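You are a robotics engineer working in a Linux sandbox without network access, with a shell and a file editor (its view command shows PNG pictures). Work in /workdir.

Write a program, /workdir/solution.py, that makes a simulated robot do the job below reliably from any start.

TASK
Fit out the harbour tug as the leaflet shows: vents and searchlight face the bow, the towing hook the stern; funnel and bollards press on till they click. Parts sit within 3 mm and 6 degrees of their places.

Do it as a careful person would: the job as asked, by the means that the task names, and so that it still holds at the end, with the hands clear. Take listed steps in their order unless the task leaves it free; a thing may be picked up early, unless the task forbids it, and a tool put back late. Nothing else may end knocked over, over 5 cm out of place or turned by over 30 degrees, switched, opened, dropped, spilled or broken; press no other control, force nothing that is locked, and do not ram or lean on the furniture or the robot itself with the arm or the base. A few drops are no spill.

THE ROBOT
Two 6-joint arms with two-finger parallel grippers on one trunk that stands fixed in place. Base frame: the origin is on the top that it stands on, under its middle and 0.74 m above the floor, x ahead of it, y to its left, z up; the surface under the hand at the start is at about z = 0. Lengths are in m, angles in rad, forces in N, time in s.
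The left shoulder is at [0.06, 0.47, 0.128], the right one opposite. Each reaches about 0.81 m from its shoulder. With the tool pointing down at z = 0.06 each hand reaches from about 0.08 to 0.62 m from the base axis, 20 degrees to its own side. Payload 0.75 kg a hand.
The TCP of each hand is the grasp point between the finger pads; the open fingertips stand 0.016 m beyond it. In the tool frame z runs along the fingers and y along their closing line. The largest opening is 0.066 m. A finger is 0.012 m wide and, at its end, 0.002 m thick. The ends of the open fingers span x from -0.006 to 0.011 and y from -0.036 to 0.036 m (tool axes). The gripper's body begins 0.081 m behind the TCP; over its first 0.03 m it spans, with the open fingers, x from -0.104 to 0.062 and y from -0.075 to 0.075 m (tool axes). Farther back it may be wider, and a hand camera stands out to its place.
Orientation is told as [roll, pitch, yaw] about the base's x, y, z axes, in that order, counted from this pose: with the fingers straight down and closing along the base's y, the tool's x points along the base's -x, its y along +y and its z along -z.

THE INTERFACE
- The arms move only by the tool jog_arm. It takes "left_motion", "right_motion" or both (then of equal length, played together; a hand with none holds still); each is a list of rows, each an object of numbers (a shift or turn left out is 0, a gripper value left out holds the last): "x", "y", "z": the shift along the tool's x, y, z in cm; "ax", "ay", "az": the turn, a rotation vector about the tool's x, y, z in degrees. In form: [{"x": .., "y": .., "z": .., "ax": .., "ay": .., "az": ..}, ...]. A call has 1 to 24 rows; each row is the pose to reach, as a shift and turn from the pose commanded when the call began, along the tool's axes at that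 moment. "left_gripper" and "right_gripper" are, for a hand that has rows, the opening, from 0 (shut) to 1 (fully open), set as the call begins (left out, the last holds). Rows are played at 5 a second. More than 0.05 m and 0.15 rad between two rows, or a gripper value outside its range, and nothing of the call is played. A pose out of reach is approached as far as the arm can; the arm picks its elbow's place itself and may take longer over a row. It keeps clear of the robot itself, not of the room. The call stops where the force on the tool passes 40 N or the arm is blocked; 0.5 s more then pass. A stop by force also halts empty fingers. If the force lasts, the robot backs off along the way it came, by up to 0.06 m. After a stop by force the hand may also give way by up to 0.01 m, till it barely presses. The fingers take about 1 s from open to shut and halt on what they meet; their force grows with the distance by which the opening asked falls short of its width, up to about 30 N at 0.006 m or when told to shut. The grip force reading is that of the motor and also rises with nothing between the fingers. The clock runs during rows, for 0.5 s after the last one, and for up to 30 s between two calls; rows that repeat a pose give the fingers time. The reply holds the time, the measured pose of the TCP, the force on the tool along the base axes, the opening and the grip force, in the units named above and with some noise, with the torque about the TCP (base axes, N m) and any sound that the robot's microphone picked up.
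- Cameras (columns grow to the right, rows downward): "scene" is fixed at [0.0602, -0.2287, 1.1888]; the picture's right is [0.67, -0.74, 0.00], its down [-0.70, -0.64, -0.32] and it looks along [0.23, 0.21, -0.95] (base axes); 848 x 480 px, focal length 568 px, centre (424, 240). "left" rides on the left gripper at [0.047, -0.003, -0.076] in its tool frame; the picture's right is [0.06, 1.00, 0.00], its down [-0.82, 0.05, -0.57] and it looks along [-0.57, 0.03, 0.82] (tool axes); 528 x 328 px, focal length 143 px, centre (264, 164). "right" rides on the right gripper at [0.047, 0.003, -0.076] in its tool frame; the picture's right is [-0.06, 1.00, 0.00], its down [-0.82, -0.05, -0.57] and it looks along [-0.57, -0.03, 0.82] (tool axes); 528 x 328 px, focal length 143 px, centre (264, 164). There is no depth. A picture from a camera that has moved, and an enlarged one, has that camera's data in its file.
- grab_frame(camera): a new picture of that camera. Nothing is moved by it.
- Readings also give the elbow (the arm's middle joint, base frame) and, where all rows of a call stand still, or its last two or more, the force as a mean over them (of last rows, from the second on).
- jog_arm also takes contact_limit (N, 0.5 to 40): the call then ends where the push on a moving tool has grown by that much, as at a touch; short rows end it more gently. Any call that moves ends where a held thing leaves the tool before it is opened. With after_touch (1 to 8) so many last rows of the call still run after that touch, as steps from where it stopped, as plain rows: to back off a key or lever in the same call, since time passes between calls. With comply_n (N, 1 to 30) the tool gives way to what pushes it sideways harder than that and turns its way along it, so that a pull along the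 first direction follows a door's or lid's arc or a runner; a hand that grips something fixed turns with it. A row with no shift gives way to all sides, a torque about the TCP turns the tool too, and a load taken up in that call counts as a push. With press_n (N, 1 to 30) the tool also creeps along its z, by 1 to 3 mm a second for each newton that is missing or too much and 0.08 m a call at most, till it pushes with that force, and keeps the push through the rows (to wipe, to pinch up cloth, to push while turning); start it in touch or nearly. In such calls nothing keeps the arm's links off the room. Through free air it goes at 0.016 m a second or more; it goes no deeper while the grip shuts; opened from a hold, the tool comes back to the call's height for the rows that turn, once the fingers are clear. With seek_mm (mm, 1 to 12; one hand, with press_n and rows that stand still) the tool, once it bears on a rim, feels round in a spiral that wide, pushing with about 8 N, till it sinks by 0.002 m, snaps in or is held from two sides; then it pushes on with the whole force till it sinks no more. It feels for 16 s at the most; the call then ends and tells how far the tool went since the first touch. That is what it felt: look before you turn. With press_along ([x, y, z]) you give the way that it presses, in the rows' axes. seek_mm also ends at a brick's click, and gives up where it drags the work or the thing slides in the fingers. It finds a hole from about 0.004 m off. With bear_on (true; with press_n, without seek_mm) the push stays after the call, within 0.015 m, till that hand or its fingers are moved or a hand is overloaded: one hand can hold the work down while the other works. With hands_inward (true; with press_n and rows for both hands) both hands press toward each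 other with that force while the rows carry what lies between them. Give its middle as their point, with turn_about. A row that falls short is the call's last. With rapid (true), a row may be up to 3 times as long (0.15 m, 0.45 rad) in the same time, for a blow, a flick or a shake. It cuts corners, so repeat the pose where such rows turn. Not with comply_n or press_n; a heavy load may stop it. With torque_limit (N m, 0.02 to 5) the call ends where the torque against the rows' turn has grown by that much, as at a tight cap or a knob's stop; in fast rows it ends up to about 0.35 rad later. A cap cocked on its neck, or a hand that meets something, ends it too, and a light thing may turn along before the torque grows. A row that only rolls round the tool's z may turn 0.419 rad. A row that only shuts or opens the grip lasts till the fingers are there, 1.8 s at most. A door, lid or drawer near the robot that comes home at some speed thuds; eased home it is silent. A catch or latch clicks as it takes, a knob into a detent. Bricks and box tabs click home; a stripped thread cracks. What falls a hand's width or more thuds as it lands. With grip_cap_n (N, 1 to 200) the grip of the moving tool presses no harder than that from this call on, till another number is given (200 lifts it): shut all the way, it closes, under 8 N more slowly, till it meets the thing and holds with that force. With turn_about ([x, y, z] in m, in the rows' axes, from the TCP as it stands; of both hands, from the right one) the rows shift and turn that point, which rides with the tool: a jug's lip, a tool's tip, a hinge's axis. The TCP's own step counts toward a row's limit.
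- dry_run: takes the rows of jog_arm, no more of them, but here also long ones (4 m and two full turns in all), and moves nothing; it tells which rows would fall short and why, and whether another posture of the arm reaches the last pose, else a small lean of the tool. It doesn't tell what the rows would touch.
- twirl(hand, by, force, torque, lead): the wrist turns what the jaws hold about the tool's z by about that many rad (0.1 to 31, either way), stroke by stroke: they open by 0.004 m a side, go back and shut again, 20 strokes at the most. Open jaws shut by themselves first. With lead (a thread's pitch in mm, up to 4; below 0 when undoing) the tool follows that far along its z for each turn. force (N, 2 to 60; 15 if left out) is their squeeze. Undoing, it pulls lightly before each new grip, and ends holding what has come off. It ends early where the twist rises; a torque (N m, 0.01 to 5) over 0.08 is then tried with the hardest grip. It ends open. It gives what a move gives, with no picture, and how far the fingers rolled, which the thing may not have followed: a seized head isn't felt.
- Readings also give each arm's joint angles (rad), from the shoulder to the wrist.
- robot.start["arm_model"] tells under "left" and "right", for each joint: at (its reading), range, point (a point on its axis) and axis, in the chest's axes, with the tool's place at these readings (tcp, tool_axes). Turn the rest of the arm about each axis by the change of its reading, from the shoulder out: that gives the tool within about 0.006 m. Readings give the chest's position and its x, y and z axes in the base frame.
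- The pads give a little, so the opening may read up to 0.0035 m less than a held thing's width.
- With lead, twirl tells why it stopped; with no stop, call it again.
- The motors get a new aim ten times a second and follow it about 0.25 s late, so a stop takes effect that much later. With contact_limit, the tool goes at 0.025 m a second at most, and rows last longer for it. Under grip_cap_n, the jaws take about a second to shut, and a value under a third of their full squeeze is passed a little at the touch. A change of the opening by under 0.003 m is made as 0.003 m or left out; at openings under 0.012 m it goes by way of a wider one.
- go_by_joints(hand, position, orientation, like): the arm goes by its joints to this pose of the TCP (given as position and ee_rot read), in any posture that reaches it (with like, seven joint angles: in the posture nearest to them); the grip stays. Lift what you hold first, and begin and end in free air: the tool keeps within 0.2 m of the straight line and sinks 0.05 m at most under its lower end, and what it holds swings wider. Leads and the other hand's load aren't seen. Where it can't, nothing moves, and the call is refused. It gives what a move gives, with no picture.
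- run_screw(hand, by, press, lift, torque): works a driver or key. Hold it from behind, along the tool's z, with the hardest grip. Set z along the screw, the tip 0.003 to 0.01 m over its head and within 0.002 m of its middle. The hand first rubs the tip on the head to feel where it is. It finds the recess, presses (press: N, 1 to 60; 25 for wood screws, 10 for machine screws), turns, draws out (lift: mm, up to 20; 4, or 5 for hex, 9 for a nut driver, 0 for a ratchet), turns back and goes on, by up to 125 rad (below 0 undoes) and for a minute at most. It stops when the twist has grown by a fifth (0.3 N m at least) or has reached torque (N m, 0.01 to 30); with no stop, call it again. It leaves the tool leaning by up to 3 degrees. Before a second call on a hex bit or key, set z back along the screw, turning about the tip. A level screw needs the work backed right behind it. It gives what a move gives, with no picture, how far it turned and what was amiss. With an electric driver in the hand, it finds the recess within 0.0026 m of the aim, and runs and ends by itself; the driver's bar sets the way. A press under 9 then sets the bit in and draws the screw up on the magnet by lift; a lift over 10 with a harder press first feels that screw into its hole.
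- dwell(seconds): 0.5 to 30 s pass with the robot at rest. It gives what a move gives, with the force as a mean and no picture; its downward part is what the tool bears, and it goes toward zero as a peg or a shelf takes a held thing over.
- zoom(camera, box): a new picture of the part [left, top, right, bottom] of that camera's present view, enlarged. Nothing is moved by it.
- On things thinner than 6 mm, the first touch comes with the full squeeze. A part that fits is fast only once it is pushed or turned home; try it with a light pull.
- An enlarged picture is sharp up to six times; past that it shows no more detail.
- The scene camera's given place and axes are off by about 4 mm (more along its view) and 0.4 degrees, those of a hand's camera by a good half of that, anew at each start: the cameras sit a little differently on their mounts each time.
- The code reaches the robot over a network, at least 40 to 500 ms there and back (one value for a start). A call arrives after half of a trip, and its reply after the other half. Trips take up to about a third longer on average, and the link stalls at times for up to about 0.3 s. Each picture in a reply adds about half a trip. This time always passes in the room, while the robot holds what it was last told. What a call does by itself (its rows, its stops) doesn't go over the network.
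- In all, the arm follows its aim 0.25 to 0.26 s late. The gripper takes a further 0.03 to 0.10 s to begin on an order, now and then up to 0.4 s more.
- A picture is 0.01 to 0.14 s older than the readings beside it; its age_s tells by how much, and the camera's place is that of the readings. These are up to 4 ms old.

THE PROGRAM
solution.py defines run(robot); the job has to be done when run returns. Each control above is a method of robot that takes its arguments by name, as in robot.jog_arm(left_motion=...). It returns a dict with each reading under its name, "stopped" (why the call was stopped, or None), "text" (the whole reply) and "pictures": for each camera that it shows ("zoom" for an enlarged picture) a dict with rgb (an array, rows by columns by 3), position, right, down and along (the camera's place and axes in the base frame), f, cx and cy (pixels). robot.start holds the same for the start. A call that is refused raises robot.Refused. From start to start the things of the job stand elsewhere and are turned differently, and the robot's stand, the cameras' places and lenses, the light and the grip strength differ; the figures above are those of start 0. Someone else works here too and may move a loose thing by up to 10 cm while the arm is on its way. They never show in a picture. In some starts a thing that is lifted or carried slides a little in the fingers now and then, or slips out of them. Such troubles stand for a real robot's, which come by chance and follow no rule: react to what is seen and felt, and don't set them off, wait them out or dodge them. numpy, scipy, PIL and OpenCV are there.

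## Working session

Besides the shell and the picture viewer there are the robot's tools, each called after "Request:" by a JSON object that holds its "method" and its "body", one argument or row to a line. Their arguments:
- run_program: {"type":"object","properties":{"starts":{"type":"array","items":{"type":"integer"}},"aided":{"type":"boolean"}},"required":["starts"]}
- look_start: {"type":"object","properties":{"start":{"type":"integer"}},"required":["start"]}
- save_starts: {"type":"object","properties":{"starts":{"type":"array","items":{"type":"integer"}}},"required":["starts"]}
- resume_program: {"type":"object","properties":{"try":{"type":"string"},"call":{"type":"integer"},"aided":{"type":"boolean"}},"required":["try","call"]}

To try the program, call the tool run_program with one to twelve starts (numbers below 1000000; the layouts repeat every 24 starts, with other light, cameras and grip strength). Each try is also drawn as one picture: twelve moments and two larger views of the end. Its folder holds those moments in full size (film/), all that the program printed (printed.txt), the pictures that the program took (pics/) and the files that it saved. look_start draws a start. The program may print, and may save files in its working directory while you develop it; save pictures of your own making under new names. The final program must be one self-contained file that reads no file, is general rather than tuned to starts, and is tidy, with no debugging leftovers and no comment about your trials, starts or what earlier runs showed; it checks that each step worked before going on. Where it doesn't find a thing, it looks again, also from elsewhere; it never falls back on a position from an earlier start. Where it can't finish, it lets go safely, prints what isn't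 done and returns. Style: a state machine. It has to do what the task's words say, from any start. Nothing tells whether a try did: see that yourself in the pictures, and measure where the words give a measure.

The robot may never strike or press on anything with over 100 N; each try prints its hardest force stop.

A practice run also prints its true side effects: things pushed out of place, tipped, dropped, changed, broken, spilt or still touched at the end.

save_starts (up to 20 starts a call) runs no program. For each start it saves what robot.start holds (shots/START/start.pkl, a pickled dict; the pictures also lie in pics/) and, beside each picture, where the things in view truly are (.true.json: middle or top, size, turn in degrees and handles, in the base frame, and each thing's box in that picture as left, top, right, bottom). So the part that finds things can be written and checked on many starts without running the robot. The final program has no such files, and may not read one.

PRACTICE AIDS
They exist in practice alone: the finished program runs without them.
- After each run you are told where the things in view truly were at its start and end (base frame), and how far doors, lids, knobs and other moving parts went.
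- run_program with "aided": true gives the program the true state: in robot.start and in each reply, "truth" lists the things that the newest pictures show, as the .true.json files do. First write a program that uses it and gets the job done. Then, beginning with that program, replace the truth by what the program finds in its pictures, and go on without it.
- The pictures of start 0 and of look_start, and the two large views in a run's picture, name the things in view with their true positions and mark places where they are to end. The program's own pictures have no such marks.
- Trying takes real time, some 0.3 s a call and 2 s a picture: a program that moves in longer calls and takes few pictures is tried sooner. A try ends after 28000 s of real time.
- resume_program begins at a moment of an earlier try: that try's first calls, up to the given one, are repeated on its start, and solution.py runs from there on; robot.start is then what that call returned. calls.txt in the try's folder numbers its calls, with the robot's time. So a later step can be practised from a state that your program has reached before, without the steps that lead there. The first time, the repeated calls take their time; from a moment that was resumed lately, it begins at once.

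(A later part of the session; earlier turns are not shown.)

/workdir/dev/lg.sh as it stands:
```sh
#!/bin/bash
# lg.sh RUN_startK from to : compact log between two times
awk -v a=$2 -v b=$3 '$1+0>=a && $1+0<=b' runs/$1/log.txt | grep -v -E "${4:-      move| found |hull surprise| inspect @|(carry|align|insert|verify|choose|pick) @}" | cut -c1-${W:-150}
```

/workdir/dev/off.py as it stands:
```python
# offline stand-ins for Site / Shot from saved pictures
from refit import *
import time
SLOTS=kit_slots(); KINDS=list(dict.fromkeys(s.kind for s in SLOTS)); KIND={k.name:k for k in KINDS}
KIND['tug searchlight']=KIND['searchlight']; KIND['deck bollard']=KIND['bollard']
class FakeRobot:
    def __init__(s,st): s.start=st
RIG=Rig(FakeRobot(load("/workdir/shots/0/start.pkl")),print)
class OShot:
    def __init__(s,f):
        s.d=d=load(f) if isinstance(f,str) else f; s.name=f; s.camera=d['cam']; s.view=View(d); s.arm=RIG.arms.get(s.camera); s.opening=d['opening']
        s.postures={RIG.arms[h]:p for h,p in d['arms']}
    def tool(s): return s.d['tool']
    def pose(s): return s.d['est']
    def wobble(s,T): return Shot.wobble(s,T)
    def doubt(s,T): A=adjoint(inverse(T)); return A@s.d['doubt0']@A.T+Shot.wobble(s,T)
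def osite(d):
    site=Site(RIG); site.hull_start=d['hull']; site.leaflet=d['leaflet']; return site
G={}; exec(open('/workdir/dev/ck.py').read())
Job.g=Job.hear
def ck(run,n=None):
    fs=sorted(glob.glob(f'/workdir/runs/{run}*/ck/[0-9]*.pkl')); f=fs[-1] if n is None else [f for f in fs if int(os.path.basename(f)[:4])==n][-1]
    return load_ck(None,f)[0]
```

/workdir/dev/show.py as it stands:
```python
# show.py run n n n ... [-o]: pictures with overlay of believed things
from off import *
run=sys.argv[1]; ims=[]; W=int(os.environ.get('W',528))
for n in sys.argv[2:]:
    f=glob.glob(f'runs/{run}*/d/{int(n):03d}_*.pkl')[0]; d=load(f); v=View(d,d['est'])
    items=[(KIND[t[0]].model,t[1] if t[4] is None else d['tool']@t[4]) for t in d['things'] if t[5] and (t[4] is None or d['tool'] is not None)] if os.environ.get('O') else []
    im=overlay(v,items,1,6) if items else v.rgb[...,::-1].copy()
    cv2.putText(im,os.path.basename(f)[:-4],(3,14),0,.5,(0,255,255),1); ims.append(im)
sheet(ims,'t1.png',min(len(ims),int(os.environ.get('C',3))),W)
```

Request:
{"method": "run_program", "body": {
  "starts": [1002,1003,1004,1006,1007,1010,1011,1012,1014,1017,1018,1019]
}}

```text
start 1002: the program ran to its end; ended at 1223 s after 891 calls; force stops 0; side effects: none; picture: runs/030_start1002/film.png
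truly, at the start (base frame, m): ballast weight middle [0.14, 0.196, 0.011], turned -38.0 degrees; drive motor middle [0.256, 0.298, 0.014], turned -126.0 degrees; battery pack middle [0.51, 0.081, 0.013], turned -62.0 degrees; radio receiver middle [0.258, -0.041, 0.011], turned 31.0 degrees; engine casing middle [0.355, 0.314, 0.023], turned -21.0 degrees; cowl vent middle [0.258, 0.021, 0.021], turned 70.0 degrees; cowl vent middle [0.241, 0.438, 0.021], turned 165.0 degrees; deckhouse middle [0.16, -0.121, 0.025], turned -15.0 degrees; wheelhouse middle [0.261, 0.146, 0.02], turned -179.0 degrees; wheelhouse roof middle [0.252, -0.268, 0.01], turned 75.0 degrees; tug searchlight middle [0.221, 0.012, 0.013], turned -75.0 degrees; mast middle [0.113, -0.202, 0.065], turned 23.0 degrees; anchor winch middle [0.28, -0.137, 0.015], turned 121.0 degrees; towing post middle [0.198, 0.35, 0.014], turned -72.0 degrees; lifeboat middle [0.057, 0.333, 0.013], turned 156.0 degrees; funnel middle [0.5, 0.31, 0.016], turned 128.0 degrees
truly, at the end (base frame, m): engine casing middle [0.37, 0.109, 0.087], turned -90.0 degrees; cowl vent middle [0.351, 0.132, 0.121], turned -89.0 degrees; cowl vent middle [0.388, 0.132, 0.121], turned -90.0 degrees; deckhouse middle [0.37, 0.007, 0.089], turned -90.0 degrees; wheelhouse middle [0.369, -0.009, 0.126], turned 90.0 degrees; wheelhouse roof middle [0.369, -0.01, 0.15], turned 90.0 degrees; tug searchlight middle [0.369, -0.01, 0.164], turned -89.0 degrees; mast middle [0.37, -0.06, 0.143], turned 89.0 degrees; anchor winch middle [0.37, -0.105, 0.093], turned -90.0 degrees; towing post middle [0.37, 0.175, 0.092], turned -90.0 degrees; lifeboat middle [0.37, 0.225, 0.091], turned -90.0 degrees; funnel middle [0.37, 0.089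, 0.131], turned 117.0 degrees; deck bollard middle [0.407, 0.215, 0.089], turned -158.0 degrees; deck bollard middle [0.333, 0.215, 0.089], turned 41.0 degrees; deck bollard middle [0.41, -0.072, 0.089], turned -157.0 degrees; deck bollard middle [0.33, -0.072, 0.089], turned -4.0 degrees
The tug is fitted out.
fitted 20 time 1223.0 real 1540 cpu 107

start 1003: the program ran to its end; ended at 1295 s after 892 calls; force stops 0; side effects: none; picture: runs/030_start1003/film.png
truly, at the start (base frame, m): ballast weight middle [0.391, 0.193, 0.011], turned 6.0 degrees; drive motor middle [0.158, -0.062, 0.014], turned 167.0 degrees; battery pack middle [0.196, -0.192, 0.013], turned 5.0 degrees; radio receiver middle [0.118, -0.139, 0.011], turned 135.0 degrees; engine casing middle [0.23, 0.36, 0.023], turned -165.0 degrees; cowl vent middle [0.225, 0.229, 0.021], turned -43.0 degrees; cowl vent middle [0.442, 0.264, 0.021], turned 156.0 degrees; deckhouse middle [0.36, -0.476, 0.025], turned 96.0 degrees; wheelhouse middle [0.276, -0.473, 0.02], turned 18.0 degrees; wheelhouse roof middle [0.256, -0.066, 0.01], turned 132.0 degrees; tug searchlight middle [0.209, 0.026, 0.013], turned -115.0 degrees; mast middle [0.255, -0.359, 0.065], turned -122.0 degrees; anchor winch middle [0.201, -0.287, 0.015], turned -88.0 degrees; towing post middle [0.186, 0.122, 0.014], turned -62.0 degrees; lifeboat middle [0.492, -0.009, 0.013], turned 20.0 degrees; funnel middle [0.372, 0.306, 0.016], turned 57.0 degrees
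truly, at the end (base frame, m): ballast weight middle [0.37, -0.012, 0.075], turned 90.0 degrees; battery pack middle [0.37, -0.072, 0.077], turned 90.0 degrees; radio receiver middle [0.37, -0.114, 0.075], turned 90.0 degrees; engine casing middle [0.369, 0.009, 0.087], turned -90.0 degrees; cowl vent middle [0.387, 0.032, 0.121], turned -90.0 degrees; cowl vent middle [0.351, 0.032, 0.121], turned -91.0 degrees; deckhouse middle [0.37, -0.092, 0.089], turned -90.0 degrees; wheelhouse middle [0.37, -0.108, 0.126], turned 90.0 degrees; wheelhouse roof middle [0.37, -0.108, 0.15], turned -90.0 degrees; tug searchlight middle [0.37, -0.109, 0.164], turned -90.0 degrees; mast middle [0.37, -0.16, 0.143], turned -89.0 degrees; anchor winch middle [0.37, -0.205, 0.093], turned 90.0 degrees; towing post middle [0.37, 0.074, 0.092], turned -91.0 degrees; lifeboat middle [0.37, 0.125, 0.091], turned -90.0 degrees; funnel middle [0.369, -0.011, 0.131], turned 102.0 degrees; deck bollard middle [0.33, -0.172, 0.089], turned -36.0 degrees
The tug is fitted out.
fitted 20 time 1295.2 real 1578 cpu 101

start 1004: the program ran to its end; ended at 1434 s after 916 calls; force stops 0; side effects: none; picture: runs/030_start1004/film.png
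truly, at the start (base frame, m): ballast weight middle [0.216, -0.062, 0.011], turned -172.0 degrees; drive motor middle [0.512, 0.156, 0.014], turned 160.0 degrees; battery pack middle [0.301, -0.152, 0.013], turned -3.0 degrees; radio receiver middle [0.256, 0.123, 0.011], turned 127.0 degrees; engine casing middle [0.388, 0.439, 0.023], turned 82.0 degrees; cowl vent middle [0.332, 0.264, 0.021], turned -149.0 degrees; cowl vent middle [0.085, 0.008, 0.021], turned -108.0 degrees; deckhouse middle [0.542, -0.308, 0.025], turned -46.0 degrees; wheelhouse middle [0.197, -0.334, 0.02], turned -142.0 degrees; wheelhouse roof middle [0.26, 0.029, 0.01], turned 105.0 degrees; tug searchlight middle [0.518, -0.197, 0.013], turned 23.0 degrees; mast middle [0.413, -0.33, 0.065], turned -73.0 degrees; anchor winch middle [0.03, -0.125, 0.015], turned -81.0 degrees; towing post middle [0.235, 0.442, 0.014], turned 10.0 degrees; lifeboat middle [0.557, 0.279, 0.013], turned -133.0 degrees; funnel middle [0.267, 0.225, 0.016], turned 8.0 degrees
truly, at the end (base frame, m): engine casing middle [0.369, 0.109, 0.087], turned -90.0 degrees; cowl vent middle [0.351, 0.132, 0.121], turned -90.0 degrees; cowl vent middle [0.387, 0.132, 0.121], turned -90.0 degrees; deckhouse middle [0.369, 0.007, 0.089], turned -90.0 degrees; wheelhouse middle [0.369, -0.009, 0.126], turned 90.0 degrees; wheelhouse roof middle [0.369, -0.009, 0.15], turned 89.0 degrees; tug searchlight middle [0.369, -0.01, 0.164], turned -91.0 degrees; mast middle [0.37, -0.06, 0.143], turned -96.0 degrees; anchor winch middle [0.37, -0.105, 0.093], turned -90.0 degrees; towing post middle [0.37, 0.174, 0.092], turned -90.0 degrees; lifeboat middle [0.37, 0.225, 0.091], turned -90.0 degrees; funnel middle [0.369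, 0.089, 0.131], turned -61.0 degrees; deck bollard middle [0.407, 0.215, 0.089], turned -171.0 degrees; deck bollard middle [0.41, -0.072, 0.089], turned -62.0 degrees; deck bollard middle [0.33, -0.072, 0.089], turned -24.0 degrees; deck bollard middle [0.333, 0.215, 0.089], turned 176.0 degrees
The tug is fitted out.
fitted 20 time 1433.7 real 1672 cpu 103

start 1006: the program ran to its end; ended at 1144 s after 836 calls; force stops 0; side effects: none; picture: runs/030_start1006/film.png
truly, at the start (base frame, m): ballast weight middle [0.342, 0.27, 0.011], turned 122.0 degrees; drive motor middle [0.273, -0.01, 0.014], turned 177.0 degrees; battery pack middle [0.091, -0.245, 0.013], turned 52.0 degrees; radio receiver middle [0.205, -0.154, 0.011], turned 60.0 degrees; engine casing middle [0.349, 0.41, 0.023], turned 98.0 degrees; cowl vent middle [0.282, 0.287, 0.021], turned 173.0 degrees; cowl vent middle [0.293, 0.107, 0.021], turned -68.0 degrees; deckhouse middle [0.594, -0.337, 0.025], turned 15.0 degrees; wheelhouse middle [0.189, -0.094, 0.02], turned 83.0 degrees; wheelhouse roof middle [0.353, -0.314, 0.01], turned 84.0 degrees; tug searchlight middle [0.05, -0.303, 0.013], turned -167.0 degrees; mast middle [0.467, -0.171, 0.065], turned -13.0 degrees; anchor winch middle [0.332, -0.245, 0.015], turned -122.0 degrees; towing post middle [0.204, 0.154, 0.014], turned -82.0 degrees; lifeboat middle [0.472, 0.3, 0.013], turned 79.0 degrees; funnel middle [0.475, 0.155, 0.016], turned 67.0 degrees
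truly, at the end (base frame, m): engine casing middle [0.37, 0.058, 0.087], turned -90.0 degrees; cowl vent middle [0.388, 0.082, 0.121], turned -90.0 degrees; cowl vent middle [0.352, 0.081, 0.121], turned -90.0 degrees; deckhouse middle [0.37, -0.043, 0.089], turned -90.0 degrees; wheelhouse middle [0.37, -0.058, 0.126], turned -90.0 degrees; wheelhouse roof middle [0.37, -0.058, 0.15], turned -90.0 degrees; tug searchlight middle [0.37, -0.059, 0.164], turned -91.0 degrees; mast middle [0.37, -0.11, 0.143], turned 91.0 degrees; anchor winch middle [0.37, -0.155, 0.093], turned 90.0 degrees; towing post middle [0.37, 0.124, 0.092], turned -90.0 degrees; lifeboat middle [0.37, 0.175, 0.091], turned -90.0 degrees; funnel middle [0.37, 0.038, 0.131], turned -144.0 degrees; deck bollard middle [0.41, -0.122, 0.089], turned -176.0 degrees; deck bollard middle [0.407, 0.165, 0.089], turned -9.0 degrees; deck bollard middle [0.333, 0.165, 0.089], turned 4.0 degrees; deck bollard middle [0.33, -0.122, 0.089], turned -15.0 degrees
The tug is fitted out.
fitted 20 time 1143.9 real 1523 cpu 177

start 1007: the program ran to its end; ended at 1330 s after 1148 calls; force stops 0; side effects: none; picture: runs/030_start1007/film.png
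truly, at the start (base frame, m): ballast weight middle [0.396, 0.364, 0.011], turned 72.0 degrees; drive motor middle [0.203, 0.385, 0.014], turned 116.0 degrees; battery pack middle [0.368, -0.314, 0.013], turned 116.0 degrees; radio receiver middle [0.236, 0.139, 0.011], turned 42.0 degrees; engine casing middle [0.308, 0.493, 0.023], turned -174.0 degrees; cowl vent middle [0.147, 0.195, 0.021], turned 139.0 degrees; cowl vent middle [0.279, 0.095, 0.021], turned -63.0 degrees; deckhouse middle [0.563, -0.254, 0.025], turned -176.0 degrees; wheelhouse middle [0.169, -0.131, 0.02], turned -32.0 degrees; wheelhouse roof middle [0.491, -0.01, 0.01], turned 97.0 degrees; tug searchlight middle [0.229, -0.14, 0.013], turned 63.0 degrees; mast middle [0.472, -0.157, 0.065], turned -146.0 degrees; anchor winch middle [0.334, -0.261, 0.015], turned -121.0 degrees; towing post middle [0.463, 0.091, 0.014], turned -119.0 degrees; lifeboat middle [0.457, 0.166, 0.013], turned -74.0 degrees; funnel middle [0.164, 0.104, 0.016], turned 1.0 degrees
truly, at the end (base frame, m): ballast weight middle [0.37, 0.137, 0.075], turned -90.0 degrees; radio receiver middle [0.37, 0.037, 0.075], turned -90.0 degrees; engine casing middle [0.369, 0.158, 0.087], turned -90.0 degrees; cowl vent middle [0.387, 0.181, 0.121], turned -90.0 degrees; cowl vent middle [0.352, 0.181, 0.121], turned -90.0 degrees; deckhouse middle [0.37, 0.058, 0.089], turned -90.0 degrees; wheelhouse middle [0.37, 0.042, 0.126], turned 90.0 degrees; wheelhouse roof middle [0.37, 0.042, 0.15], turned 90.0 degrees; tug searchlight middle [0.371, 0.042, 0.164], turned -90.0 degrees; mast middle [0.37, -0.01, 0.143], turned 91.0 degrees; anchor winch middle [0.37, -0.055, 0.093], turned 90.0 degrees; towing post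 middle [0.37, 0.224, 0.092], turned -90.0 degrees; lifeboat middle [0.37, 0.275, 0.091], turned 91.0 degrees; funnel middle [0.37, 0.138, 0.131], turned -152.0 degrees; deck bollard middle [0.41, -0.022, 0.089], turned -153.0 degrees; deck bollard middle [0.407, 0.265, 0.089], turned -160.0 degrees
The tug is fitted out.
fitted 20 time 1330.3 real 1724 cpu 125

start 1010: the program ran to its end; ended at 1132 s after 837 calls; force stops 3, the hardest at 40 N; side effects: none; picture: runs/030_start1010/film.png
truly, at the start (base frame, m): ballast weight middle [0.125, -0.012, 0.011], turned 100.0 degrees; drive motor middle [0.274, 0.407, 0.014], turned 7.0 degrees; battery pack middle [0.496, -0.105, 0.013], turned 117.0 degrees; radio receiver middle [0.167, -0.349, 0.011], turned 153.0 degrees; engine casing middle [0.463, 0.346, 0.023], turned -39.0 degrees; cowl vent middle [0.491, 0.14, 0.021], turned -39.0 degrees; cowl vent middle [0.495, 0.21, 0.021], turned 157.0 degrees; deckhouse middle [0.493, 0.005, 0.025], turned -13.0 degrees; wheelhouse middle [0.259, -0.357, 0.02], turned -151.0 degrees; wheelhouse roof middle [0.211, -0.203, 0.01], turned 91.0 degrees; tug searchlight middle [0.203, -0.097, 0.013], turned 109.0 degrees; mast middle [0.448, -0.222, 0.065], turned -137.0 degrees; anchor winch middle [0.094, -0.159, 0.015], turned -4.0 degrees; towing post middle [0.154, 0.321, 0.014], turned 54.0 degrees; lifeboat middle [0.2, -0.045, 0.013], turned -150.0 degrees; funnel middle [0.252, 0.264, 0.016], turned 148.0 degrees
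truly, at the end (base frame, m): ballast weight middle [0.37, 0.088, 0.075], turned 89.0 degrees; drive motor middle [0.37, 0.13, 0.078], turned 90.0 degrees; engine casing middle [0.37, 0.108, 0.087], turned -90.0 degrees; cowl vent middle [0.352, 0.131, 0.121], turned -90.0 degrees; cowl vent middle [0.388, 0.131, 0.121], turned -90.0 degrees; deckhouse middle [0.37, 0.007, 0.089], turned -90.0 degrees; wheelhouse middle [0.37, -0.01, 0.126], turned 90.0 degrees; wheelhouse roof middle [0.37, -0.01, 0.15], turned -90.0 degrees; tug searchlight middle [0.369, -0.01, 0.164], turned -89.0 degrees; mast middle [0.37, -0.06, 0.143], turned 88.0 degrees; anchor winch middle [0.37, -0.105, 0.093], turned 90.0 degrees; towing post middle [0.37, 0.174, 0.092], turned -90.0 degrees; lifeboat middle [0.37, 0.225, 0.091], turned -89.0 degrees; funnel middle [0.37, 0.088, 0.131], turned -134.0 degrees; deck bollard middle [0.333, 0.215, 0.089], turned -10.0 degrees; deck bollard middle [0.33, -0.072, 0.089], turned -41.0 degrees
Not fitted: funnel (no click was heard)
fitted 20 time 1132.1 real 1415 cpu 90

start 1011: the program ran to its end; ended at 1151 s after 872 calls; force stops 0; side effects: none; picture: runs/030_start1011/film.png
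truly, at the start (base frame, m): ballast weight middle [0.126, -0.041, 0.011], turned 2.0 degrees; drive motor middle [0.334, 0.391, 0.014], turned -112.0 degrees; battery pack middle [0.254, -0.283, 0.013], turned -47.0 degrees; radio receiver middle [0.207, 0.166, 0.011], turned -1.0 degrees; engine casing middle [0.133, 0.069, 0.023], turned 71.0 degrees; cowl vent middle [0.271, 0.173, 0.021], turned 54.0 degrees; cowl vent middle [0.39, 0.397, 0.021], turned -38.0 degrees; deckhouse middle [0.567, -0.317, 0.025], turned 107.0 degrees; wheelhouse middle [0.124, -0.124, 0.02], turned 12.0 degrees; wheelhouse roof middle [0.254, -0.036, 0.01], turned 88.0 degrees; tug searchlight middle [0.491, -0.192, 0.013], turned -92.0 degrees; mast middle [0.365, -0.206, 0.065], turned -151.0 degrees; anchor winch middle [0.504, -0.14, 0.015], turned 140.0 degrees; towing post middle [0.27, 0.126, 0.014], turned -21.0 degrees; lifeboat middle [0.09, 0.341, 0.013], turned 33.0 degrees; funnel middle [0.477, 0.124, 0.016], turned 153.0 degrees
truly, at the end (base frame, m): ballast weight middle [0.37, 0.088, 0.075], turned 90.0 degrees; drive motor middle [0.37, 0.13, 0.078], turned 90.0 degrees; engine casing middle [0.37, 0.109, 0.087], turned -90.0 degrees; cowl vent middle [0.353, 0.132, 0.121], turned -90.0 degrees; cowl vent middle [0.389, 0.132, 0.121], turned -91.0 degrees; deckhouse middle [0.37, 0.007, 0.089], turned -90.0 degrees; wheelhouse middle [0.37, -0.009, 0.126], turned 90.0 degrees; wheelhouse roof middle [0.37, -0.009, 0.15], turned 90.0 degrees; tug searchlight middle [0.37, -0.01, 0.164], turned -90.0 degrees; mast middle [0.37, -0.06, 0.143], turned 93.0 degrees; anchor winch middle [0.37, -0.105, 0.093], turned 91.0 degrees; towing post middle [0.37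, 0.174, 0.092], turned -90.0 degrees; lifeboat middle [0.37, 0.225, 0.091], turned 90.0 degrees; funnel middle [0.37, 0.089, 0.131], turned 139.0 degrees; deck bollard middle [0.407, 0.215, 0.089], turned 178.0 degrees; deck bollard middle [0.333, 0.215, 0.089], turned 41.0 degrees
The tug is fitted out.
fitted 20 time 1150.7 real 1445 cpu 111

start 1012: the program ran to its end; ended at 1034 s after 763 calls; force stops 0; side effects: none; picture: runs/030_start1012/film.png
truly, at the start (base frame, m): ballast weight middle [0.394, 0.202, 0.011], turned 71.0 degrees; drive motor middle [0.277, 0.121, 0.014], turned -36.0 degrees; battery pack middle [0.467, -0.208, 0.013], turned 88.0 degrees; radio receiver middle [0.094, -0.175, 0.011], turned -145.0 degrees; engine casing middle [0.073, 0.104, 0.023], turned 171.0 degrees; cowl vent middle [0.469, 0.05, 0.021], turned 103.0 degrees; cowl vent middle [0.445, 0.191, 0.021], turned 67.0 degrees; deckhouse middle [0.121, -0.029, 0.025], turned -27.0 degrees; wheelhouse middle [0.435, -0.307, 0.02], turned -98.0 degrees; wheelhouse roof middle [0.582, -0.312, 0.01], turned 170.0 degrees; tug searchlight middle [0.421, -0.412, 0.013], turned -96.0 degrees; mast middle [0.336, -0.325, 0.065], turned 173.0 degrees; anchor winch middle [0.235, -0.12, 0.015], turned -180.0 degrees; towing post middle [0.193, 0.183, 0.014], turned 68.0 degrees; lifeboat middle [0.272, 0.333, 0.013], turned 82.0 degrees; funnel middle [0.467, 0.263, 0.016], turned 43.0 degrees
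truly, at the end (base frame, m): ballast weight middle [0.37, -0.012, 0.075], turned 90.0 degrees; drive motor middle [0.37, 0.03, 0.078], turned 90.0 degrees; radio receiver middle [0.37, -0.113, 0.075], turned 90.0 degrees; engine casing middle [0.37, 0.008, 0.087], turned -90.0 degrees; cowl vent middle [0.388, 0.032, 0.121], turned -90.0 degrees; cowl vent middle [0.352, 0.031, 0.121], turned -90.0 degrees; deckhouse middle [0.37, -0.092, 0.089], turned -90.0 degrees; wheelhouse middle [0.37, -0.108, 0.126], turned 90.0 degrees; wheelhouse roof middle [0.369, -0.108, 0.15], turned -91.0 degrees; tug searchlight middle [0.369, -0.109, 0.164], turned -91.0 degrees; mast middle [0.37, -0.16, 0.143], turned -91.0 degrees; anchor winch middle [0.37, -0.205, 0.093], turned 90.0 degrees; towing post middle [0.37, 0.074, 0.092], turned -90.0 degrees; lifeboat middle [0.37, 0.125, 0.091], turned -90.0 degrees; funnel middle [0.37, -0.012, 0.131], turned -166.0 degrees; deck bollard middle [0.407, 0.115, 0.089], turned 174.0 degrees
The tug is fitted out.
fitted 20 time 1034.3 real 1310 cpu 106

start 1014: the program ran to its end; ended at 1046 s after 790 calls; force stops 0; side effects: none; picture: runs/030_start1014/film.png
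truly, at the start (base frame, m): ballast weight middle [0.128, 0.272, 0.011], turned 76.0 degrees; drive motor middle [0.168, -0.005, 0.014], turned 3.0 degrees; battery pack middle [0.443, -0.191, 0.013], turned 131.0 degrees; radio receiver middle [0.249, 0.21, 0.011], turned -141.0 degrees; engine casing middle [0.259, 0.353, 0.023], turned -167.0 degrees; cowl vent middle [0.429, 0.235, 0.021], turned -15.0 degrees; cowl vent middle [0.082, -0.01, 0.021], turned -39.0 degrees; deckhouse middle [0.47, -0.329, 0.025], turned -35.0 degrees; wheelhouse middle [0.436, -0.081, 0.02], turned -172.0 degrees; wheelhouse roof middle [-0.022, -0.203, 0.01], turned -76.0 degrees; tug searchlight middle [0.19, 0.045, 0.013], turned 6.0 degrees; mast middle [0.249, -0.269, 0.065], turned 14.0 degrees; anchor winch middle [0.13, -0.242, 0.015], turned -169.0 degrees; towing post middle [0.238, -0.124, 0.014], turned 102.0 degrees; lifeboat middle [0.179, 0.16, 0.013], turned 139.0 degrees; funnel middle [0.431, 0.125, 0.016], turned 2.0 degrees
truly, at the end (base frame, m): ballast weight middle [0.32, 0.038, 0.075], turned 90.0 degrees; engine casing middle [0.32, 0.058, 0.087], turned -90.0 degrees; cowl vent middle [0.338, 0.081, 0.121], turned -90.0 degrees; cowl vent middle [0.302, 0.081, 0.121], turned -90.0 degrees; deckhouse middle [0.32, -0.043, 0.089], turned -90.0 degrees; wheelhouse middle [0.32, -0.06, 0.126], turned 90.0 degrees; wheelhouse roof middle [0.32, -0.059, 0.15], turned -90.0 degrees; tug searchlight middle [0.32, -0.059, 0.164], turned -90.0 degrees; mast middle [0.32, -0.11, 0.143], turned -91.0 degrees; anchor winch middle [0.32, -0.155, 0.093], turned -90.0 degrees; towing post middle [0.32, 0.124, 0.092], turned -90.0 degrees; lifeboat middle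 [0.32, 0.175, 0.091], turned -90.0 degrees; funnel middle [0.32, 0.038, 0.131], turned -147.0 degrees; deck bollard middle [0.357, 0.165, 0.089], turned 179.0 degrees; deck bollard middle [0.28, -0.122, 0.089], turned -17.0 degrees; deck bollard middle [0.36, -0.122, 0.089], turned -172.0 degrees
The tug is fitted out.
fitted 20 time 1046.2 real 1296 cpu 84

start 1017: the program ran to its end; ended at 1142 s after 880 calls; force stops 0; side effects: none; picture: runs/030_start1017/film.png
truly, at the start (base frame, m): ballast weight middle [0.233, -0.092, 0.011], turned -155.0 degrees; drive motor middle [0.397, 0.235, 0.014], turned -105.0 degrees; battery pack middle [0.189, 0.028, 0.013], turned 9.0 degrees; radio receiver middle [0.122, -0.064, 0.011], turned -125.0 degrees; engine casing middle [0.369, 0.398, 0.023], turned -41.0 degrees; cowl vent middle [0.498, 0.075, 0.021], turned 110.0 degrees; cowl vent middle [0.185, 0.128, 0.021], turned 65.0 degrees; deckhouse middle [0.425, -0.357, 0.025], turned -4.0 degrees; wheelhouse middle [0.265, 0.132, 0.02], turned -19.0 degrees; wheelhouse roof middle [0.069, -0.236, 0.01], turned 145.0 degrees; tug searchlight middle [0.324, -0.34, 0.013], turned -78.0 degrees; mast middle [0.439, -0.288, 0.065], turned -69.0 degrees; anchor winch middle [0.236, -0.252, 0.015], turned 91.0 degrees; towing post middle [0.485, -0.103, 0.014], turned 162.0 degrees; lifeboat middle [0.269, 0.322, 0.013], turned 7.0 degrees; funnel middle [0.223, 0.395, 0.016], turned 127.0 degrees
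truly, at the end (base frame, m): ballast weight middle [0.37, 0.038, 0.075], turned -91.0 degrees; drive motor middle [0.37, 0.079, 0.078], turned -90.0 degrees; battery pack middle [0.37, -0.021, 0.077], turned -90.0 degrees; radio receiver middle [0.37, -0.063, 0.075], turned -90.0 degrees; engine casing middle [0.37, 0.059, 0.087], turned -90.0 degrees; cowl vent middle [0.387, 0.082, 0.121], turned -90.0 degrees; cowl vent middle [0.352, 0.082, 0.121], turned -90.0 degrees; deckhouse middle [0.37, -0.043, 0.089], turned -90.0 degrees; wheelhouse middle [0.37, -0.059, 0.126], turned -90.0 degrees; wheelhouse roof middle [0.37, -0.059, 0.15], turned 90.0 degrees; tug searchlight middle [0.37, -0.059, 0.164], turned -90.0 degrees; mast middle [0.37, -0.11, 0.143], turned 90.0 degrees; anchor winch middle [0.37, -0.155, 0.093], turned 90.0 degrees; towing post middle [0.37, 0.124, 0.092], turned -90.0 degrees; lifeboat middle [0.37, 0.175, 0.091], turned 90.0 degrees; funnel middle [0.37, 0.039, 0.131], turned 34.0 degrees
The tug is fitted out.
fitted 20 time 1142.2 real 1424 cpu 112

start 1018: the program ran to its end; ended at 1161 s after 815 calls; force stops 0; side effects: none; picture: runs/030_start1018/film.png
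truly, at the start (base frame, m): ballast weight middle [0.122, 0.011, 0.011], turned 130.0 degrees; drive motor middle [0.206, 0.201, 0.014], turned -110.0 degrees; battery pack middle [0.093, -0.172, 0.013], turned 50.0 degrees; radio receiver middle [0.16, -0.061, 0.011], turned -42.0 degrees; engine casing middle [0.313, 0.321, 0.023], turned -89.0 degrees; cowl vent middle [0.105, 0.18, 0.021], turned -71.0 degrees; cowl vent middle [0.213, 0.265, 0.021], turned 139.0 degrees; deckhouse middle [0.214, -0.239, 0.025], turned -124.0 degrees; wheelhouse middle [0.421, -0.064, 0.02], turned 150.0 degrees; wheelhouse roof middle [0.536, -0.248, 0.01], turned 172.0 degrees; tug searchlight middle [0.168, -0.118, 0.013], turned 102.0 degrees; mast middle [0.42, 0.024, 0.065], turned -14.0 degrees; anchor winch middle [0.026, -0.119, 0.015], turned -161.0 degrees; towing post middle [0.377, 0.132, 0.014], turned -53.0 degrees; lifeboat middle [-0.007, 0.177, 0.013], turned -156.0 degrees; funnel middle [0.367, 0.056, 0.016], turned -90.0 degrees
truly, at the end (base frame, m): battery pack middle [0.27, -0.022, 0.077], turned 90.0 degrees; engine casing middle [0.27, 0.059, 0.087], turned -90.0 degrees; cowl vent middle [0.287, 0.082, 0.121], turned -90.0 degrees; cowl vent middle [0.252, 0.082, 0.121], turned -90.0 degrees; deckhouse middle [0.27, -0.043, 0.089], turned -90.0 degrees; wheelhouse middle [0.27, -0.059, 0.126], turned -90.0 degrees; wheelhouse roof middle [0.271, -0.059, 0.15], turned 90.0 degrees; tug searchlight middle [0.271, -0.06, 0.164], turned -90.0 degrees; mast middle [0.27, -0.11, 0.143], turned 90.0 degrees; anchor winch middle [0.27, -0.155, 0.093], turned -89.0 degrees; towing post middle [0.27, 0.124, 0.092], turned -90.0 degrees; lifeboat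 middle [0.27, 0.175, 0.091], turned -90.0 degrees; funnel middle [0.27, 0.039, 0.131], turned -112.0 degrees; deck bollard middle [0.23, -0.122, 0.089], turned -21.0 degrees; deck bollard middle [0.307, 0.165, 0.089], turned 179.0 degrees; deck bollard middle [0.233, 0.165, 0.089], turned -132.0 degrees
The tug is fitted out.
fitted 20 time 1160.5 real 1434 cpu 112

start 1019: the program ran to its end; ended at 1315 s after 872 calls; force stops 0; side effects: none; picture: runs/030_start1019/film.png
truly, at the start (base frame, m): ballast weight middle [0.226, 0.144, 0.011], turned -83.0 degrees; drive motor middle [0.439, 0.121, 0.014], turned -177.0 degrees; battery pack middle [0.053, -0.095, 0.013], turned -173.0 degrees; radio receiver middle [0.252, -0.448, 0.011], turned -39.0 degrees; engine casing middle [0.204, 0.275, 0.023], turned 63.0 degrees; cowl vent middle [0.207, -0.143, 0.021], turned -63.0 degrees; cowl vent middle [0.201, 0.03, 0.021], turned -102.0 degrees; deckhouse middle [0.369, -0.358, 0.025], turned 168.0 degrees; wheelhouse middle [0.142, -0.302, 0.02], turned -101.0 degrees; wheelhouse roof middle [-0.051, -0.285, 0.01], turned -112.0 degrees; tug searchlight middle [0.232, -0.015, 0.013], turned -134.0 degrees; mast middle [0.44, -0.249, 0.065], turned -149.0 degrees; anchor winch middle [0.195, -0.201, 0.015], turned 111.0 degrees; towing post middle [0.153, -0.03, 0.014], turned -40.0 degrees; lifeboat middle [0.426, -0.001, 0.013], turned 0.0 degrees; funnel middle [0.331, 0.233, 0.016], turned 8.0 degrees
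truly, at the end (base frame, m): ballast weight middle [0.32, -0.061, 0.077], turned -90.0 degrees; drive motor middle [0.32, -0.021, 0.078], turned 90.0 degrees; engine casing middle [0.321, -0.042, 0.087], turned -90.0 degrees; cowl vent middle [0.303, -0.018, 0.121], turned -90.0 degrees; cowl vent middle [0.339, -0.019, 0.121], turned -90.0 degrees; deckhouse middle [0.32, -0.142, 0.089], turned -90.0 degrees; wheelhouse middle [0.32, -0.158, 0.126], turned 90.0 degrees; wheelhouse roof middle [0.32, -0.158, 0.15], turned 90.0 degrees; tug searchlight middle [0.32, -0.159, 0.164], turned -91.0 degrees; mast middle [0.32, -0.21, 0.143], turned 89.0 degrees; anchor winch middle [0.32, -0.255, 0.093], turned -90.0 degrees; towing post middle [0.32, 0.024, 0.092], turned -89.0 degrees; lifeboat middle [0.32, 0.075, 0.091], turned 90.0 degrees; funnel middle [0.321, -0.062, 0.131], turned 139.0 degrees; deck bollard middle [0.357, 0.065, 0.089], turned -162.0 degrees; deck bollard middle [0.36, -0.222, 0.089], turned -153.0 degrees
The tug is fitted out.
fitted 20 time 1314.6 real 1595 cpu 91
```

```bash
cd /workdir; for d in runs/030_*; do echo "== $d"; cat $d/events.txt | cut -c1-130 | head -16; done | grep -v '^$'
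```

```text
== runs/030_start1002
484s TROUBLE pick bollard stopped in row 3 (left hand): the held thing left the tool; the commanded pose is now the measured one
486s find_dropped bollard
493s look_about bollard
== runs/030_start1003
1109s look_about wheelhouse roof
1149s    #273 seated False wheelhouse roof sup0.75 n348 tint0.83 sh1.00 s130 [ 0.6  1.8  0.3  0.2 -0.  -0.5] v [-253.]
== runs/030_start1004
711s look_about bollard
1102s TROUBLE carry funnel stopped in row 4 (left hand): the held thing left the tool; the commanded pose is now the measured one
1104s find_dropped funnel
1111s look_about funnel
== runs/030_start1006
433s look_about bollard
== runs/030_start1007
1216s    #354 FACING searchlight [   0. -180.   27. -182.]
1216s    #354 seated False searchlight sup0.61 n233 tint0.67 sh0.94 s69 [ 1.8  0.9 -2.3 -1.7 -2.3  0.7] v [-180.   27. -182.]
1218s    #357 FACING searchlight [   0. -213.   43. -243.]
1218s    #357 seated False searchlight sup0.54 n258 tint0.76 sh0.99 s69 [-0.   0.7 -0.8 -0.2  0.1  2.1] v [-213.   43. -243.]
1226s    #360 FACING searchlight [   0. -246.   87. -272.]
1226s    #360 seated False searchlight sup0.60 n224 tint0.61 sh0.98 s62 [ 0.   0.7 -0.1  0.1 -0.1  1. ] v [-246.   87. -272.]
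1226s mend searchlight
== runs/030_start1010
460s    click False bollard F 29
798s    click False funnel F 32
826s TROUBLE press funnel stopped in row 10 (left hand): the force on the tool passed its limit at 40 N (the readings are from aft
840s    click False funnel F 32
867s TROUBLE press funnel stopped in row 9 (left hand): the force on the tool passed its limit at 40 N (the readings are from afte
886s    click False funnel F 36
915s TROUBLE press funnel stopped in row 11 (left hand): the force on the tool passed its limit at 40 N (the readings are from aft
== runs/030_start1011
== runs/030_start1012
== runs/030_start1014
== runs/030_start1017
310s    grasp False bollard w 0.9 of 12.0
313s look_about bollard
348s    grasp False bollard w 0.0 of 22.0
352s look_about bollard
== runs/030_start1018
== runs/030_start1019
```

```bash
cd /workdir && grep -E "mast" runs/030_start1004/log.txt | grep -v found | cut -c1-150; T=$(grep "grasp True mast" runs/030_start1004/log.txt | awk '{print $1}'); W=150 dev/lg.sh 030_start1004 $T $(python3 -c "print($T+30)") | head -12;  echo; grep -E "ballast" runs/030_start1019/log.txt | grep -v found | cut -c1-150
```

```text
1345.2 approach @854 mast right w7 [8d o22 c0.1 sk0|7d o14 c0.4] seat [ 411. -329.   65.]
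1351.5    #298 confirm mast sup0.75 n152 tint0.91 sh1.00 s254 [-0.8 -1.2  0.4  0.2  0.1  1. ]
1360.9    grasp True mast w 6.1 of 6.8
1372.7    TRY mast True 1 [-0.4  0.1  0.1  0.1 -0.2 -1.6] rise 0.2 lean 7
1378.5    #303 seated True mast sup0.57 n175 tint0.87 sh1.00 s135 [-0.3 -0.   0.1  0.2  0.   1.3] v [-43.]
1429.0    #331 seated True mast sup0.52 n310 tint0.78 sh1.00 s164 [-0.4 -0.   0.4  0.1  0.  -1.3] v [-71.]
1360.9    grasp True mast w 6.1 of 6.8
1365.7    #299 grip sup0.74 n155 tint0.45 sh0.99 s159 [-0.9  0.2 -1.9  0.  -0.9  0.9] w 6.1
1365.7    ground [-0.  -0.   0.1  0.  -0.  -0. ]
1371.1    bear 2.5 left -0.9 at [-0.  -0.1  1.5  0.   0.1 -0.1]
1372.7    bear 7.0 left -3.2 at [-0.5  0.  -3.2  0.   0.   0.1]
1372.7    #301 grip sup0.75 n154 tint0.34 sh1.00 s138 [-0.3  0.1 -3.3  0.1 -0.2  1.6] w 6.4
1372.7    TRY mast True 1 [-0.4  0.1  0.1  0.1 -0.2 -1.6] rise 0.2 lean 7
1378.5    ground [ 0.2  0.2 -0.   0.  -0.  -0. ]
1378.5    #303 seated True mast sup0.57 n175 tint0.87 sh1.00 s135 [-0.3 -0.   0.1  0.2  0.   1.3] v [-43.]
1378.5 review @875
1386.3    ground [ 0.3  0.9  0.1  0.2 -0.1 -0. ]
1386.3    #305 seated True bollard sup0.78 n160 tint0.34 sh0.97 s43 [0.2 0.2 0.1 0.1 0.1 0.3] v []

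 193.7 approach @120 ballast weight left w26 [15d o14 c0.3 sk0|15d o14 c0.6] seat [222. 147.  10.]
 197.3    #72 confirm ballast weight sup0.87 n118 tint0.96 sh1.00 s80 [ 0.2  0.9  0.5  0.  -0.   0.3]
 207.7    grasp True ballast weight w 25.5 of 26.0
 219.2    TRY ballast weight False 1 [ 0.1  1.2  7.5 -0.2 -0.1  0.1] rise 7.6 lean 15
 225.9    TRY ballast weight False 2 [-0.5 -1.9  9.1 -0.4 -0.1 -0.4] rise 9.3 lean 14
 233.2    TRY ballast weight True 3 [ 0.3  1.1  0.7 -1.2  0.2 -0. ] rise 1.1 lean 13
 239.0    #79 seated True ballast weight sup0.86 n173 tint0.89 sh1.00 s85 [ 0.1  0.3 -1.  -0.2  0.  -0.3] v [-135.]
 313.5    #96 seated True ballast weight sup0.56 n245 tint0.44 sh1.00 s18 [-0.7  0.9  1.5  0.6  1.4  3.7] v [-174.]
```

```bash
cd /workdir && O=1 C=4 W=400 python3 dev/show.py 030_start1004 299 301 303 331; cp t1.png t2.png;  O=1 C=4 W=400 python3 dev/show.py 030_start1019 77 79 96 98; python3 -c "
import cv2,numpy as np
a=cv2.imread('t2.png');b=cv2.imread('t1.png');cv2.imwrite('t1.png',np.vstack([a,b]))"; X="      move.*[^]]$| found |hull surprise| inspect @|(carry|align|insert|choose|pick) @|ground|bear [0-9][0-9]|bear 9"; W=130 dev/lg.sh 030_start1010 755 828 "$X"
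```

```text
 759.2    grasp True funnel w 30.4 of 32.0
 766.9    #192 grip sup0.84 n443 tint0.50 sh1.00 s294 [-0.3  0.1 -0.8 -0.5  0.2  0.3] w 30.4
 766.9    #193 hull not fitted
 770.9       move [-0.5 -0.1 -2.5  0.1 -0.1 -0.2] push 2 [1.4, -4.7, 8.0]
 770.9    bear 2.5 left -2.5 at [-0.4 -0.1  1.5  0.1 -0.1 -0.2]
 772.0       move [ 0.2 -0.4  1.1  0.3 -0.6 -0.2] push 5 [-0.2, -4.1, 16.9]
 772.0    bear 5.0 left 1.1 at [ 0.1 -0.3  1.2  0.4 -0.7 -0.4]
 772.0    #195 grip sup0.83 n441 tint0.46 sh1.00 s277 [ 0.   0.  -0.  -0.3 -0.6  0.2] w 30.1
 772.0    TRY funnel True 1 [-0.2 -0.5  1.3  0.1 -0.1 -0.8] rise 1.3 lean 61
 773.4       move [-0.4 -0.3 -0.7 -0.2  0.  -0.1] push 2 [3.3, -7.4, -2.6]
 776.4 verify @565
 776.4    #198 seated True funnel sup0.88 n347 tint0.61 sh0.99 s294 [-0.  -0.   0.  -0.  -0.1 -0. ] v []
 776.4 press @568
 787.1       move [-0.1 -0.1  0.3 -0.  -0.1  0.1] push 4 [10.6, -12.8, 9.7]
 787.1    bear 4.0 left 0.3
 788.5       move [ 0.  -0.1  0.4  0.  -0.1 -0. ] push 9 [3.3, -3.3, 17.7]
 790.4       move [ 0.   0.   0.4  0.  -0.  -0. ] push 13 [-8.4, 9.6, 18.1]
 792.7       move [-0.  -0.1  0.5 -0.1 -0.  -0. ] push 17 [-5.6, 4.8, 26.4]
 795.2       move [-0.1 -0.1  0.4  0.1 -0.1 -0. ] push 21 [-13.7, 15.6, 28.3]
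 798.0       move [-0.  -0.2  0.5 -0.1 -0.   0.1] push 23 [-10.3, 13.9, 32.2]
 798.0 EVENT    click False funnel F 32
 802.5 verify @582
 802.5    #203 seated True funnel sup0.91 n349 tint0.38 sh1.00 s180 [ 0.1  0.1  0.  -0.   0.2  0.2] v []
 802.5 press @585
 812.8       move [ 0.8 -0.3 -0.1  0.2  0.1  0.2] push 4 [0.0, 0.0, 12.5]
 812.8    bear 4.0 left -0.1
 814.5       move [-0.2  0.1  0.5  0.1  0.  -0.1] push 9 [-5.6, 6.4, 10.8]
 816.4       move [-0.1 -0.   0.4  0.1  0.   0.1] push 13 [5.5, -6.9, 28.5]
 818.7       move [-0.1  0.1  0.5 -0.  -0.   0.1] push 15 [7.7, -9.4, 29.7]
 821.0       move [-0.1 -0.   0.5  0.  -0.1  0.1] push 17 [-7.2, 8.8, 27.7]
 823.5       move [ 0.1 -0.   0.5  0.1  0.   0.1] push 19 [-9.8, 11.6, 28.3]
 826.0    STOP jog_arm stopped in row 10 (left hand): the force on the tool passed its limit at 40 N (the readings are from after 
 826.0       move [ 0.  -0.   0.6 -0.1 -0.2  0.1] push 21 [2.7, -3.4, 4.3]
 826.0 EVENT TROUBLE press funnel stopped in row 10 (left hand): the force on the tool passed its limit at 40 N (the readings are 
 826.0 recover @597
```

View /workdir/t1.png

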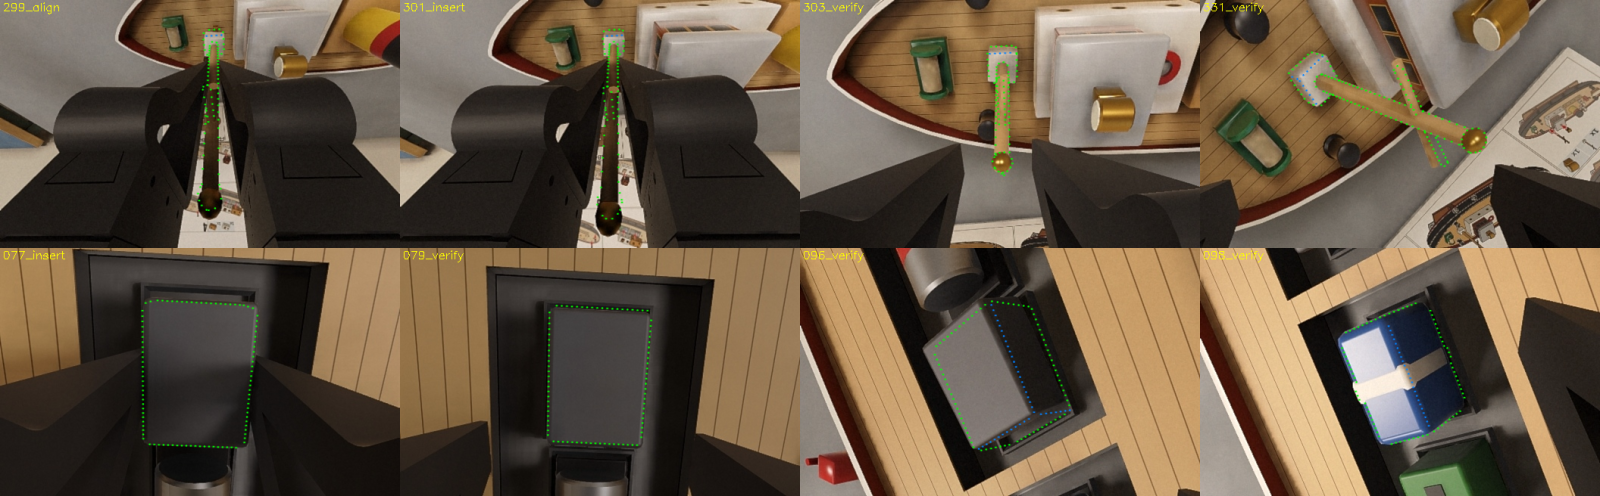

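```bash
cd /workdir && sed -n '/^class Fit/,$p' src/c_view.py; grep -n "def call" -A22 src/f_rig.py; cat dev/o1.py | head -30
```

```text
class Fit:
    """A fitted pose with its covariance and the share of the outline that the picture bears out."""

    def __init__(self, pose, cov, support=0.0, count=0):
        self.pose, self.cov, self.support, self.count = pose, cov, support, count
        self.score = support


def camera_pose(picture):
    axes = np.array([picture["right"], picture["down"], picture["along"]]).T
    u, _, v = np.linalg.svd(axes)
    return frame(picture["position"], u @ v)


def refine(model, views, start, cov, reaches=(8, 4, 3), step=4.0, prior=None):
    """Draws a model's edges onto those of the pictures; cov is the doubt about the prior pose."""
    T, prior = start, start if prior is None else prior
    stiffness = np.linalg.inv(cov)
    fit = Fit(T, cov)
    for reach in reaches:
        traces = [(view, view.outline(model, T, step)) for view in views]
        traces = [(view, trace) for view, trace in traces if len(trace.at) > 3]
        if not traces:
            return Fit(T, cov)
        found = [view.crossings(trace, max(reach, 3)) for view, trace in traces]
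        offset, strength = (np.concatenate(part) for part in zip(*found))
        J = np.concatenate([view.jacobian(trace) for view, trace in traces])
        weight = np.concatenate([trace.weight for _, trace in traces])
        away, twist = to_twist(inverse(prior) @ T), np.zeros(6)
        for width in np.geomspace(reach / 2, max(reach / 5, 0.7), 6):
            likely = strength * np.exp(-0.5 * ((offset - (J @ twist)[:, None]) / width) ** 2)
            total = likely.sum(1)
            aim = (likely * offset).sum(1) / np.maximum(total, 1e-9)
            trust = weight * total / (total + 0.2) * min(1, step / 12) / width ** 2
            info = (J.T * trust) @ J
            twist = np.linalg.solve(info + stiffness, (J.T * trust) @ aim - stiffness @ away)
        T = T @ from_twist(twist)
        near = (strength * np.exp(-0.5 * ((offset - (J @ twist)[:, None]) / 1.2) ** 2)).max(1)
        fit = Fit(T, np.linalg.inv(info + stiffness), weight @ near / weight.sum(), len(weight))
    return fit


def guesses(model, view, T, cov, budget=6000, keep=3):
    """The poses, within the doubt about T, at which the model's edges meet most of the picture's."""
    trace = view.outline(model, T, 4.0)
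    if len(trace.at) > 160:
        trace = view.outline(model, T, len(trace.at) / 35)
    if len(trace.at) < 8:
        return [], 0.0
    root = np.linalg.cholesky(cov)
    pull = view.jacobian(trace) @ root
    power, ways = np.linalg.eigh(pull.T @ pull / len(pull))
    sways, ways = np.sqrt(np.maximum(power[:1:-1], 1e-9)), root @ ways[:, :1:-1]
    step = 2.0
    while np.prod(2 * (3 * sways // step) + 1) > 2 * budget:
        step *= 1.2
    grid = np.stack(np.meshgrid(*[np.arange(-(3 * s // step), 3 * s // step + 1) * step / s for s in sways]), -1)
    grid = grid.reshape(-1, len(sways))
    grid = grid[np.linalg.norm(grid, axis=1) < 3.3]
    twists = grid @ ways.T
    moves = frames(twists[:, :3], Rotation.from_rotvec(twists[:, 3:]).as_matrix())
    scores = view.edge_scores(trace, trace.local @ moves @ inverse(trace.local), 2 * int(0.8 * step + 0.5) + 1)
    scores = scores - 0.006 * (grid ** 2).sum(1)
    found = []
    while len(found) < keep and scores.max() > (0.8 * found[0][0] if found else -1):
        k = scores.argmax()
        found.append((scores[k], T @ moves[k]))
        scores[np.linalg.norm((grid - grid[k]) * sways, axis=1) < 2.5 * step] = -2
    return [(score, pose) for score, pose in found], step


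def locate(model, view, T, cov, step=4.0, budget=6000):
    """Fits a model near the pose T, searching as widely as the doubt about it asks."""
    found, coarse = guesses(model, view, T, cov, budget)
    reaches = [int(reach) for reach in np.geomspace(max(2.5 * coarse, 6), 3, 3 + (coarse > 3))]
    fits = [refine(model, [view], pose, cov, reaches, step, T) for _, pose in found]
    return max(fits, key=lambda fit: fit.support, default=Fit(T, cov))
94:    def call(self, control, **arguments):
95-        try:
96-            reply = getattr(self.robot, control)(**arguments)
97-        except self.robot.Refused as refusal:
98-            raise Trouble(f"{control} was refused: {refusal}") from refusal
99-        if "pictures" not in reply or not reply["pictures"]:
100-            self.reading.update(reply)
101-        for sound in re.findall("snap|click|pop", " ".join(re.findall("^heard.*", reply["text"], re.MULTILINE))):
102-            self.listener(sound != "pop")
103-        return reply
104-
105-    def eye(self, camera):
106-        if camera in self.arms:
107-            return self.arms[camera].pose() @ self.arms[camera].lens()
108-        return camera_pose(self.wide[camera]) @ from_twist(self.errors.of("scene"))
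109-
110-    def shoot(self, camera, points=None, border=0.0, most=6.0):
111-        """Takes a picture, enlarged to show the points with a border (m) round them."""
112-        shape, lens = self.shapes[camera], self.wide[camera]
113-        if points is not None:
114-            local = apply(inverse(self.eye(camera)), points)
115-            scale = lens["f"] / np.maximum(local[:, 2:], 0.02)
116-            at = local[:, :2] * scale + [lens["cx"], lens["cy"]]
# evidence for quarter turns in recorded pictures
from off import *
from multiprocessing import Pool
import types
NAMES=('searchlight','mast','towing post','cowl vent','engine casing','deckhouse','wheelhouse','wheelhouse roof','anchor winch','radio receiver','ballast weight')
def rebuild(d):
    site=osite(d); cur=None
    for name,pose,cov,slot,grip,me in d['things']:
        t=Thing({s.kind.name:s.kind for s in site.slots}[name],pose,cov); site.things.append(t)
        if slot is not None: t.slot=site.slots[slot]; t.slot.thing=t
        if grip is not None: t.grip=grip; t.holder=RIG.arms[d['cam']] if d['cam'] in RIG.arms else True
        if me: cur=t
    for a in RIG.arms.values(): a.load=None
    if cur is not None and cur.holder and d['cam'] in RIG.arms: RIG.arms[d['cam']].load=cur
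    return site,cur
def one(run):
    out=[]; fs=sorted(glob.glob(run+'/d/*.pkl')); greys={}
    for f in fs:
        st=f.split('_')[-1][:-4]
        if st not in ("approach","verify"): continue
        d=load(f); me=[t for t in d['things'] if t[5]]
        if not me or me[0][0] not in NAMES[:int(os.environ.get('N',4))]: continue
        site,t=rebuild(d); site.greys=greys; sh=OShot(d); kind=t.kind
        T=sh.tool()@t.grip if st=='align' else d['seat'] if st=='verify' else t.pose
        at=sh.view.put(sh.pose()).project(apply(T,kind.model.centre))
        if np.abs(at-sh.view.shape/2).max()>60 or sh.view.f<(300 if st!='approach' else 150): continue
        s=Search(site,sh,[t])
        cov=in_tool(t.grip,(2,.6,2),(2,4,2)) if st=='align' else level_doubt(T,1,.5,1,2)+sh.wobble(T) if st=='verify' else t.cov+sh.doubt(T)
        fits=[]
        for k in range(4//kind.turns):
```

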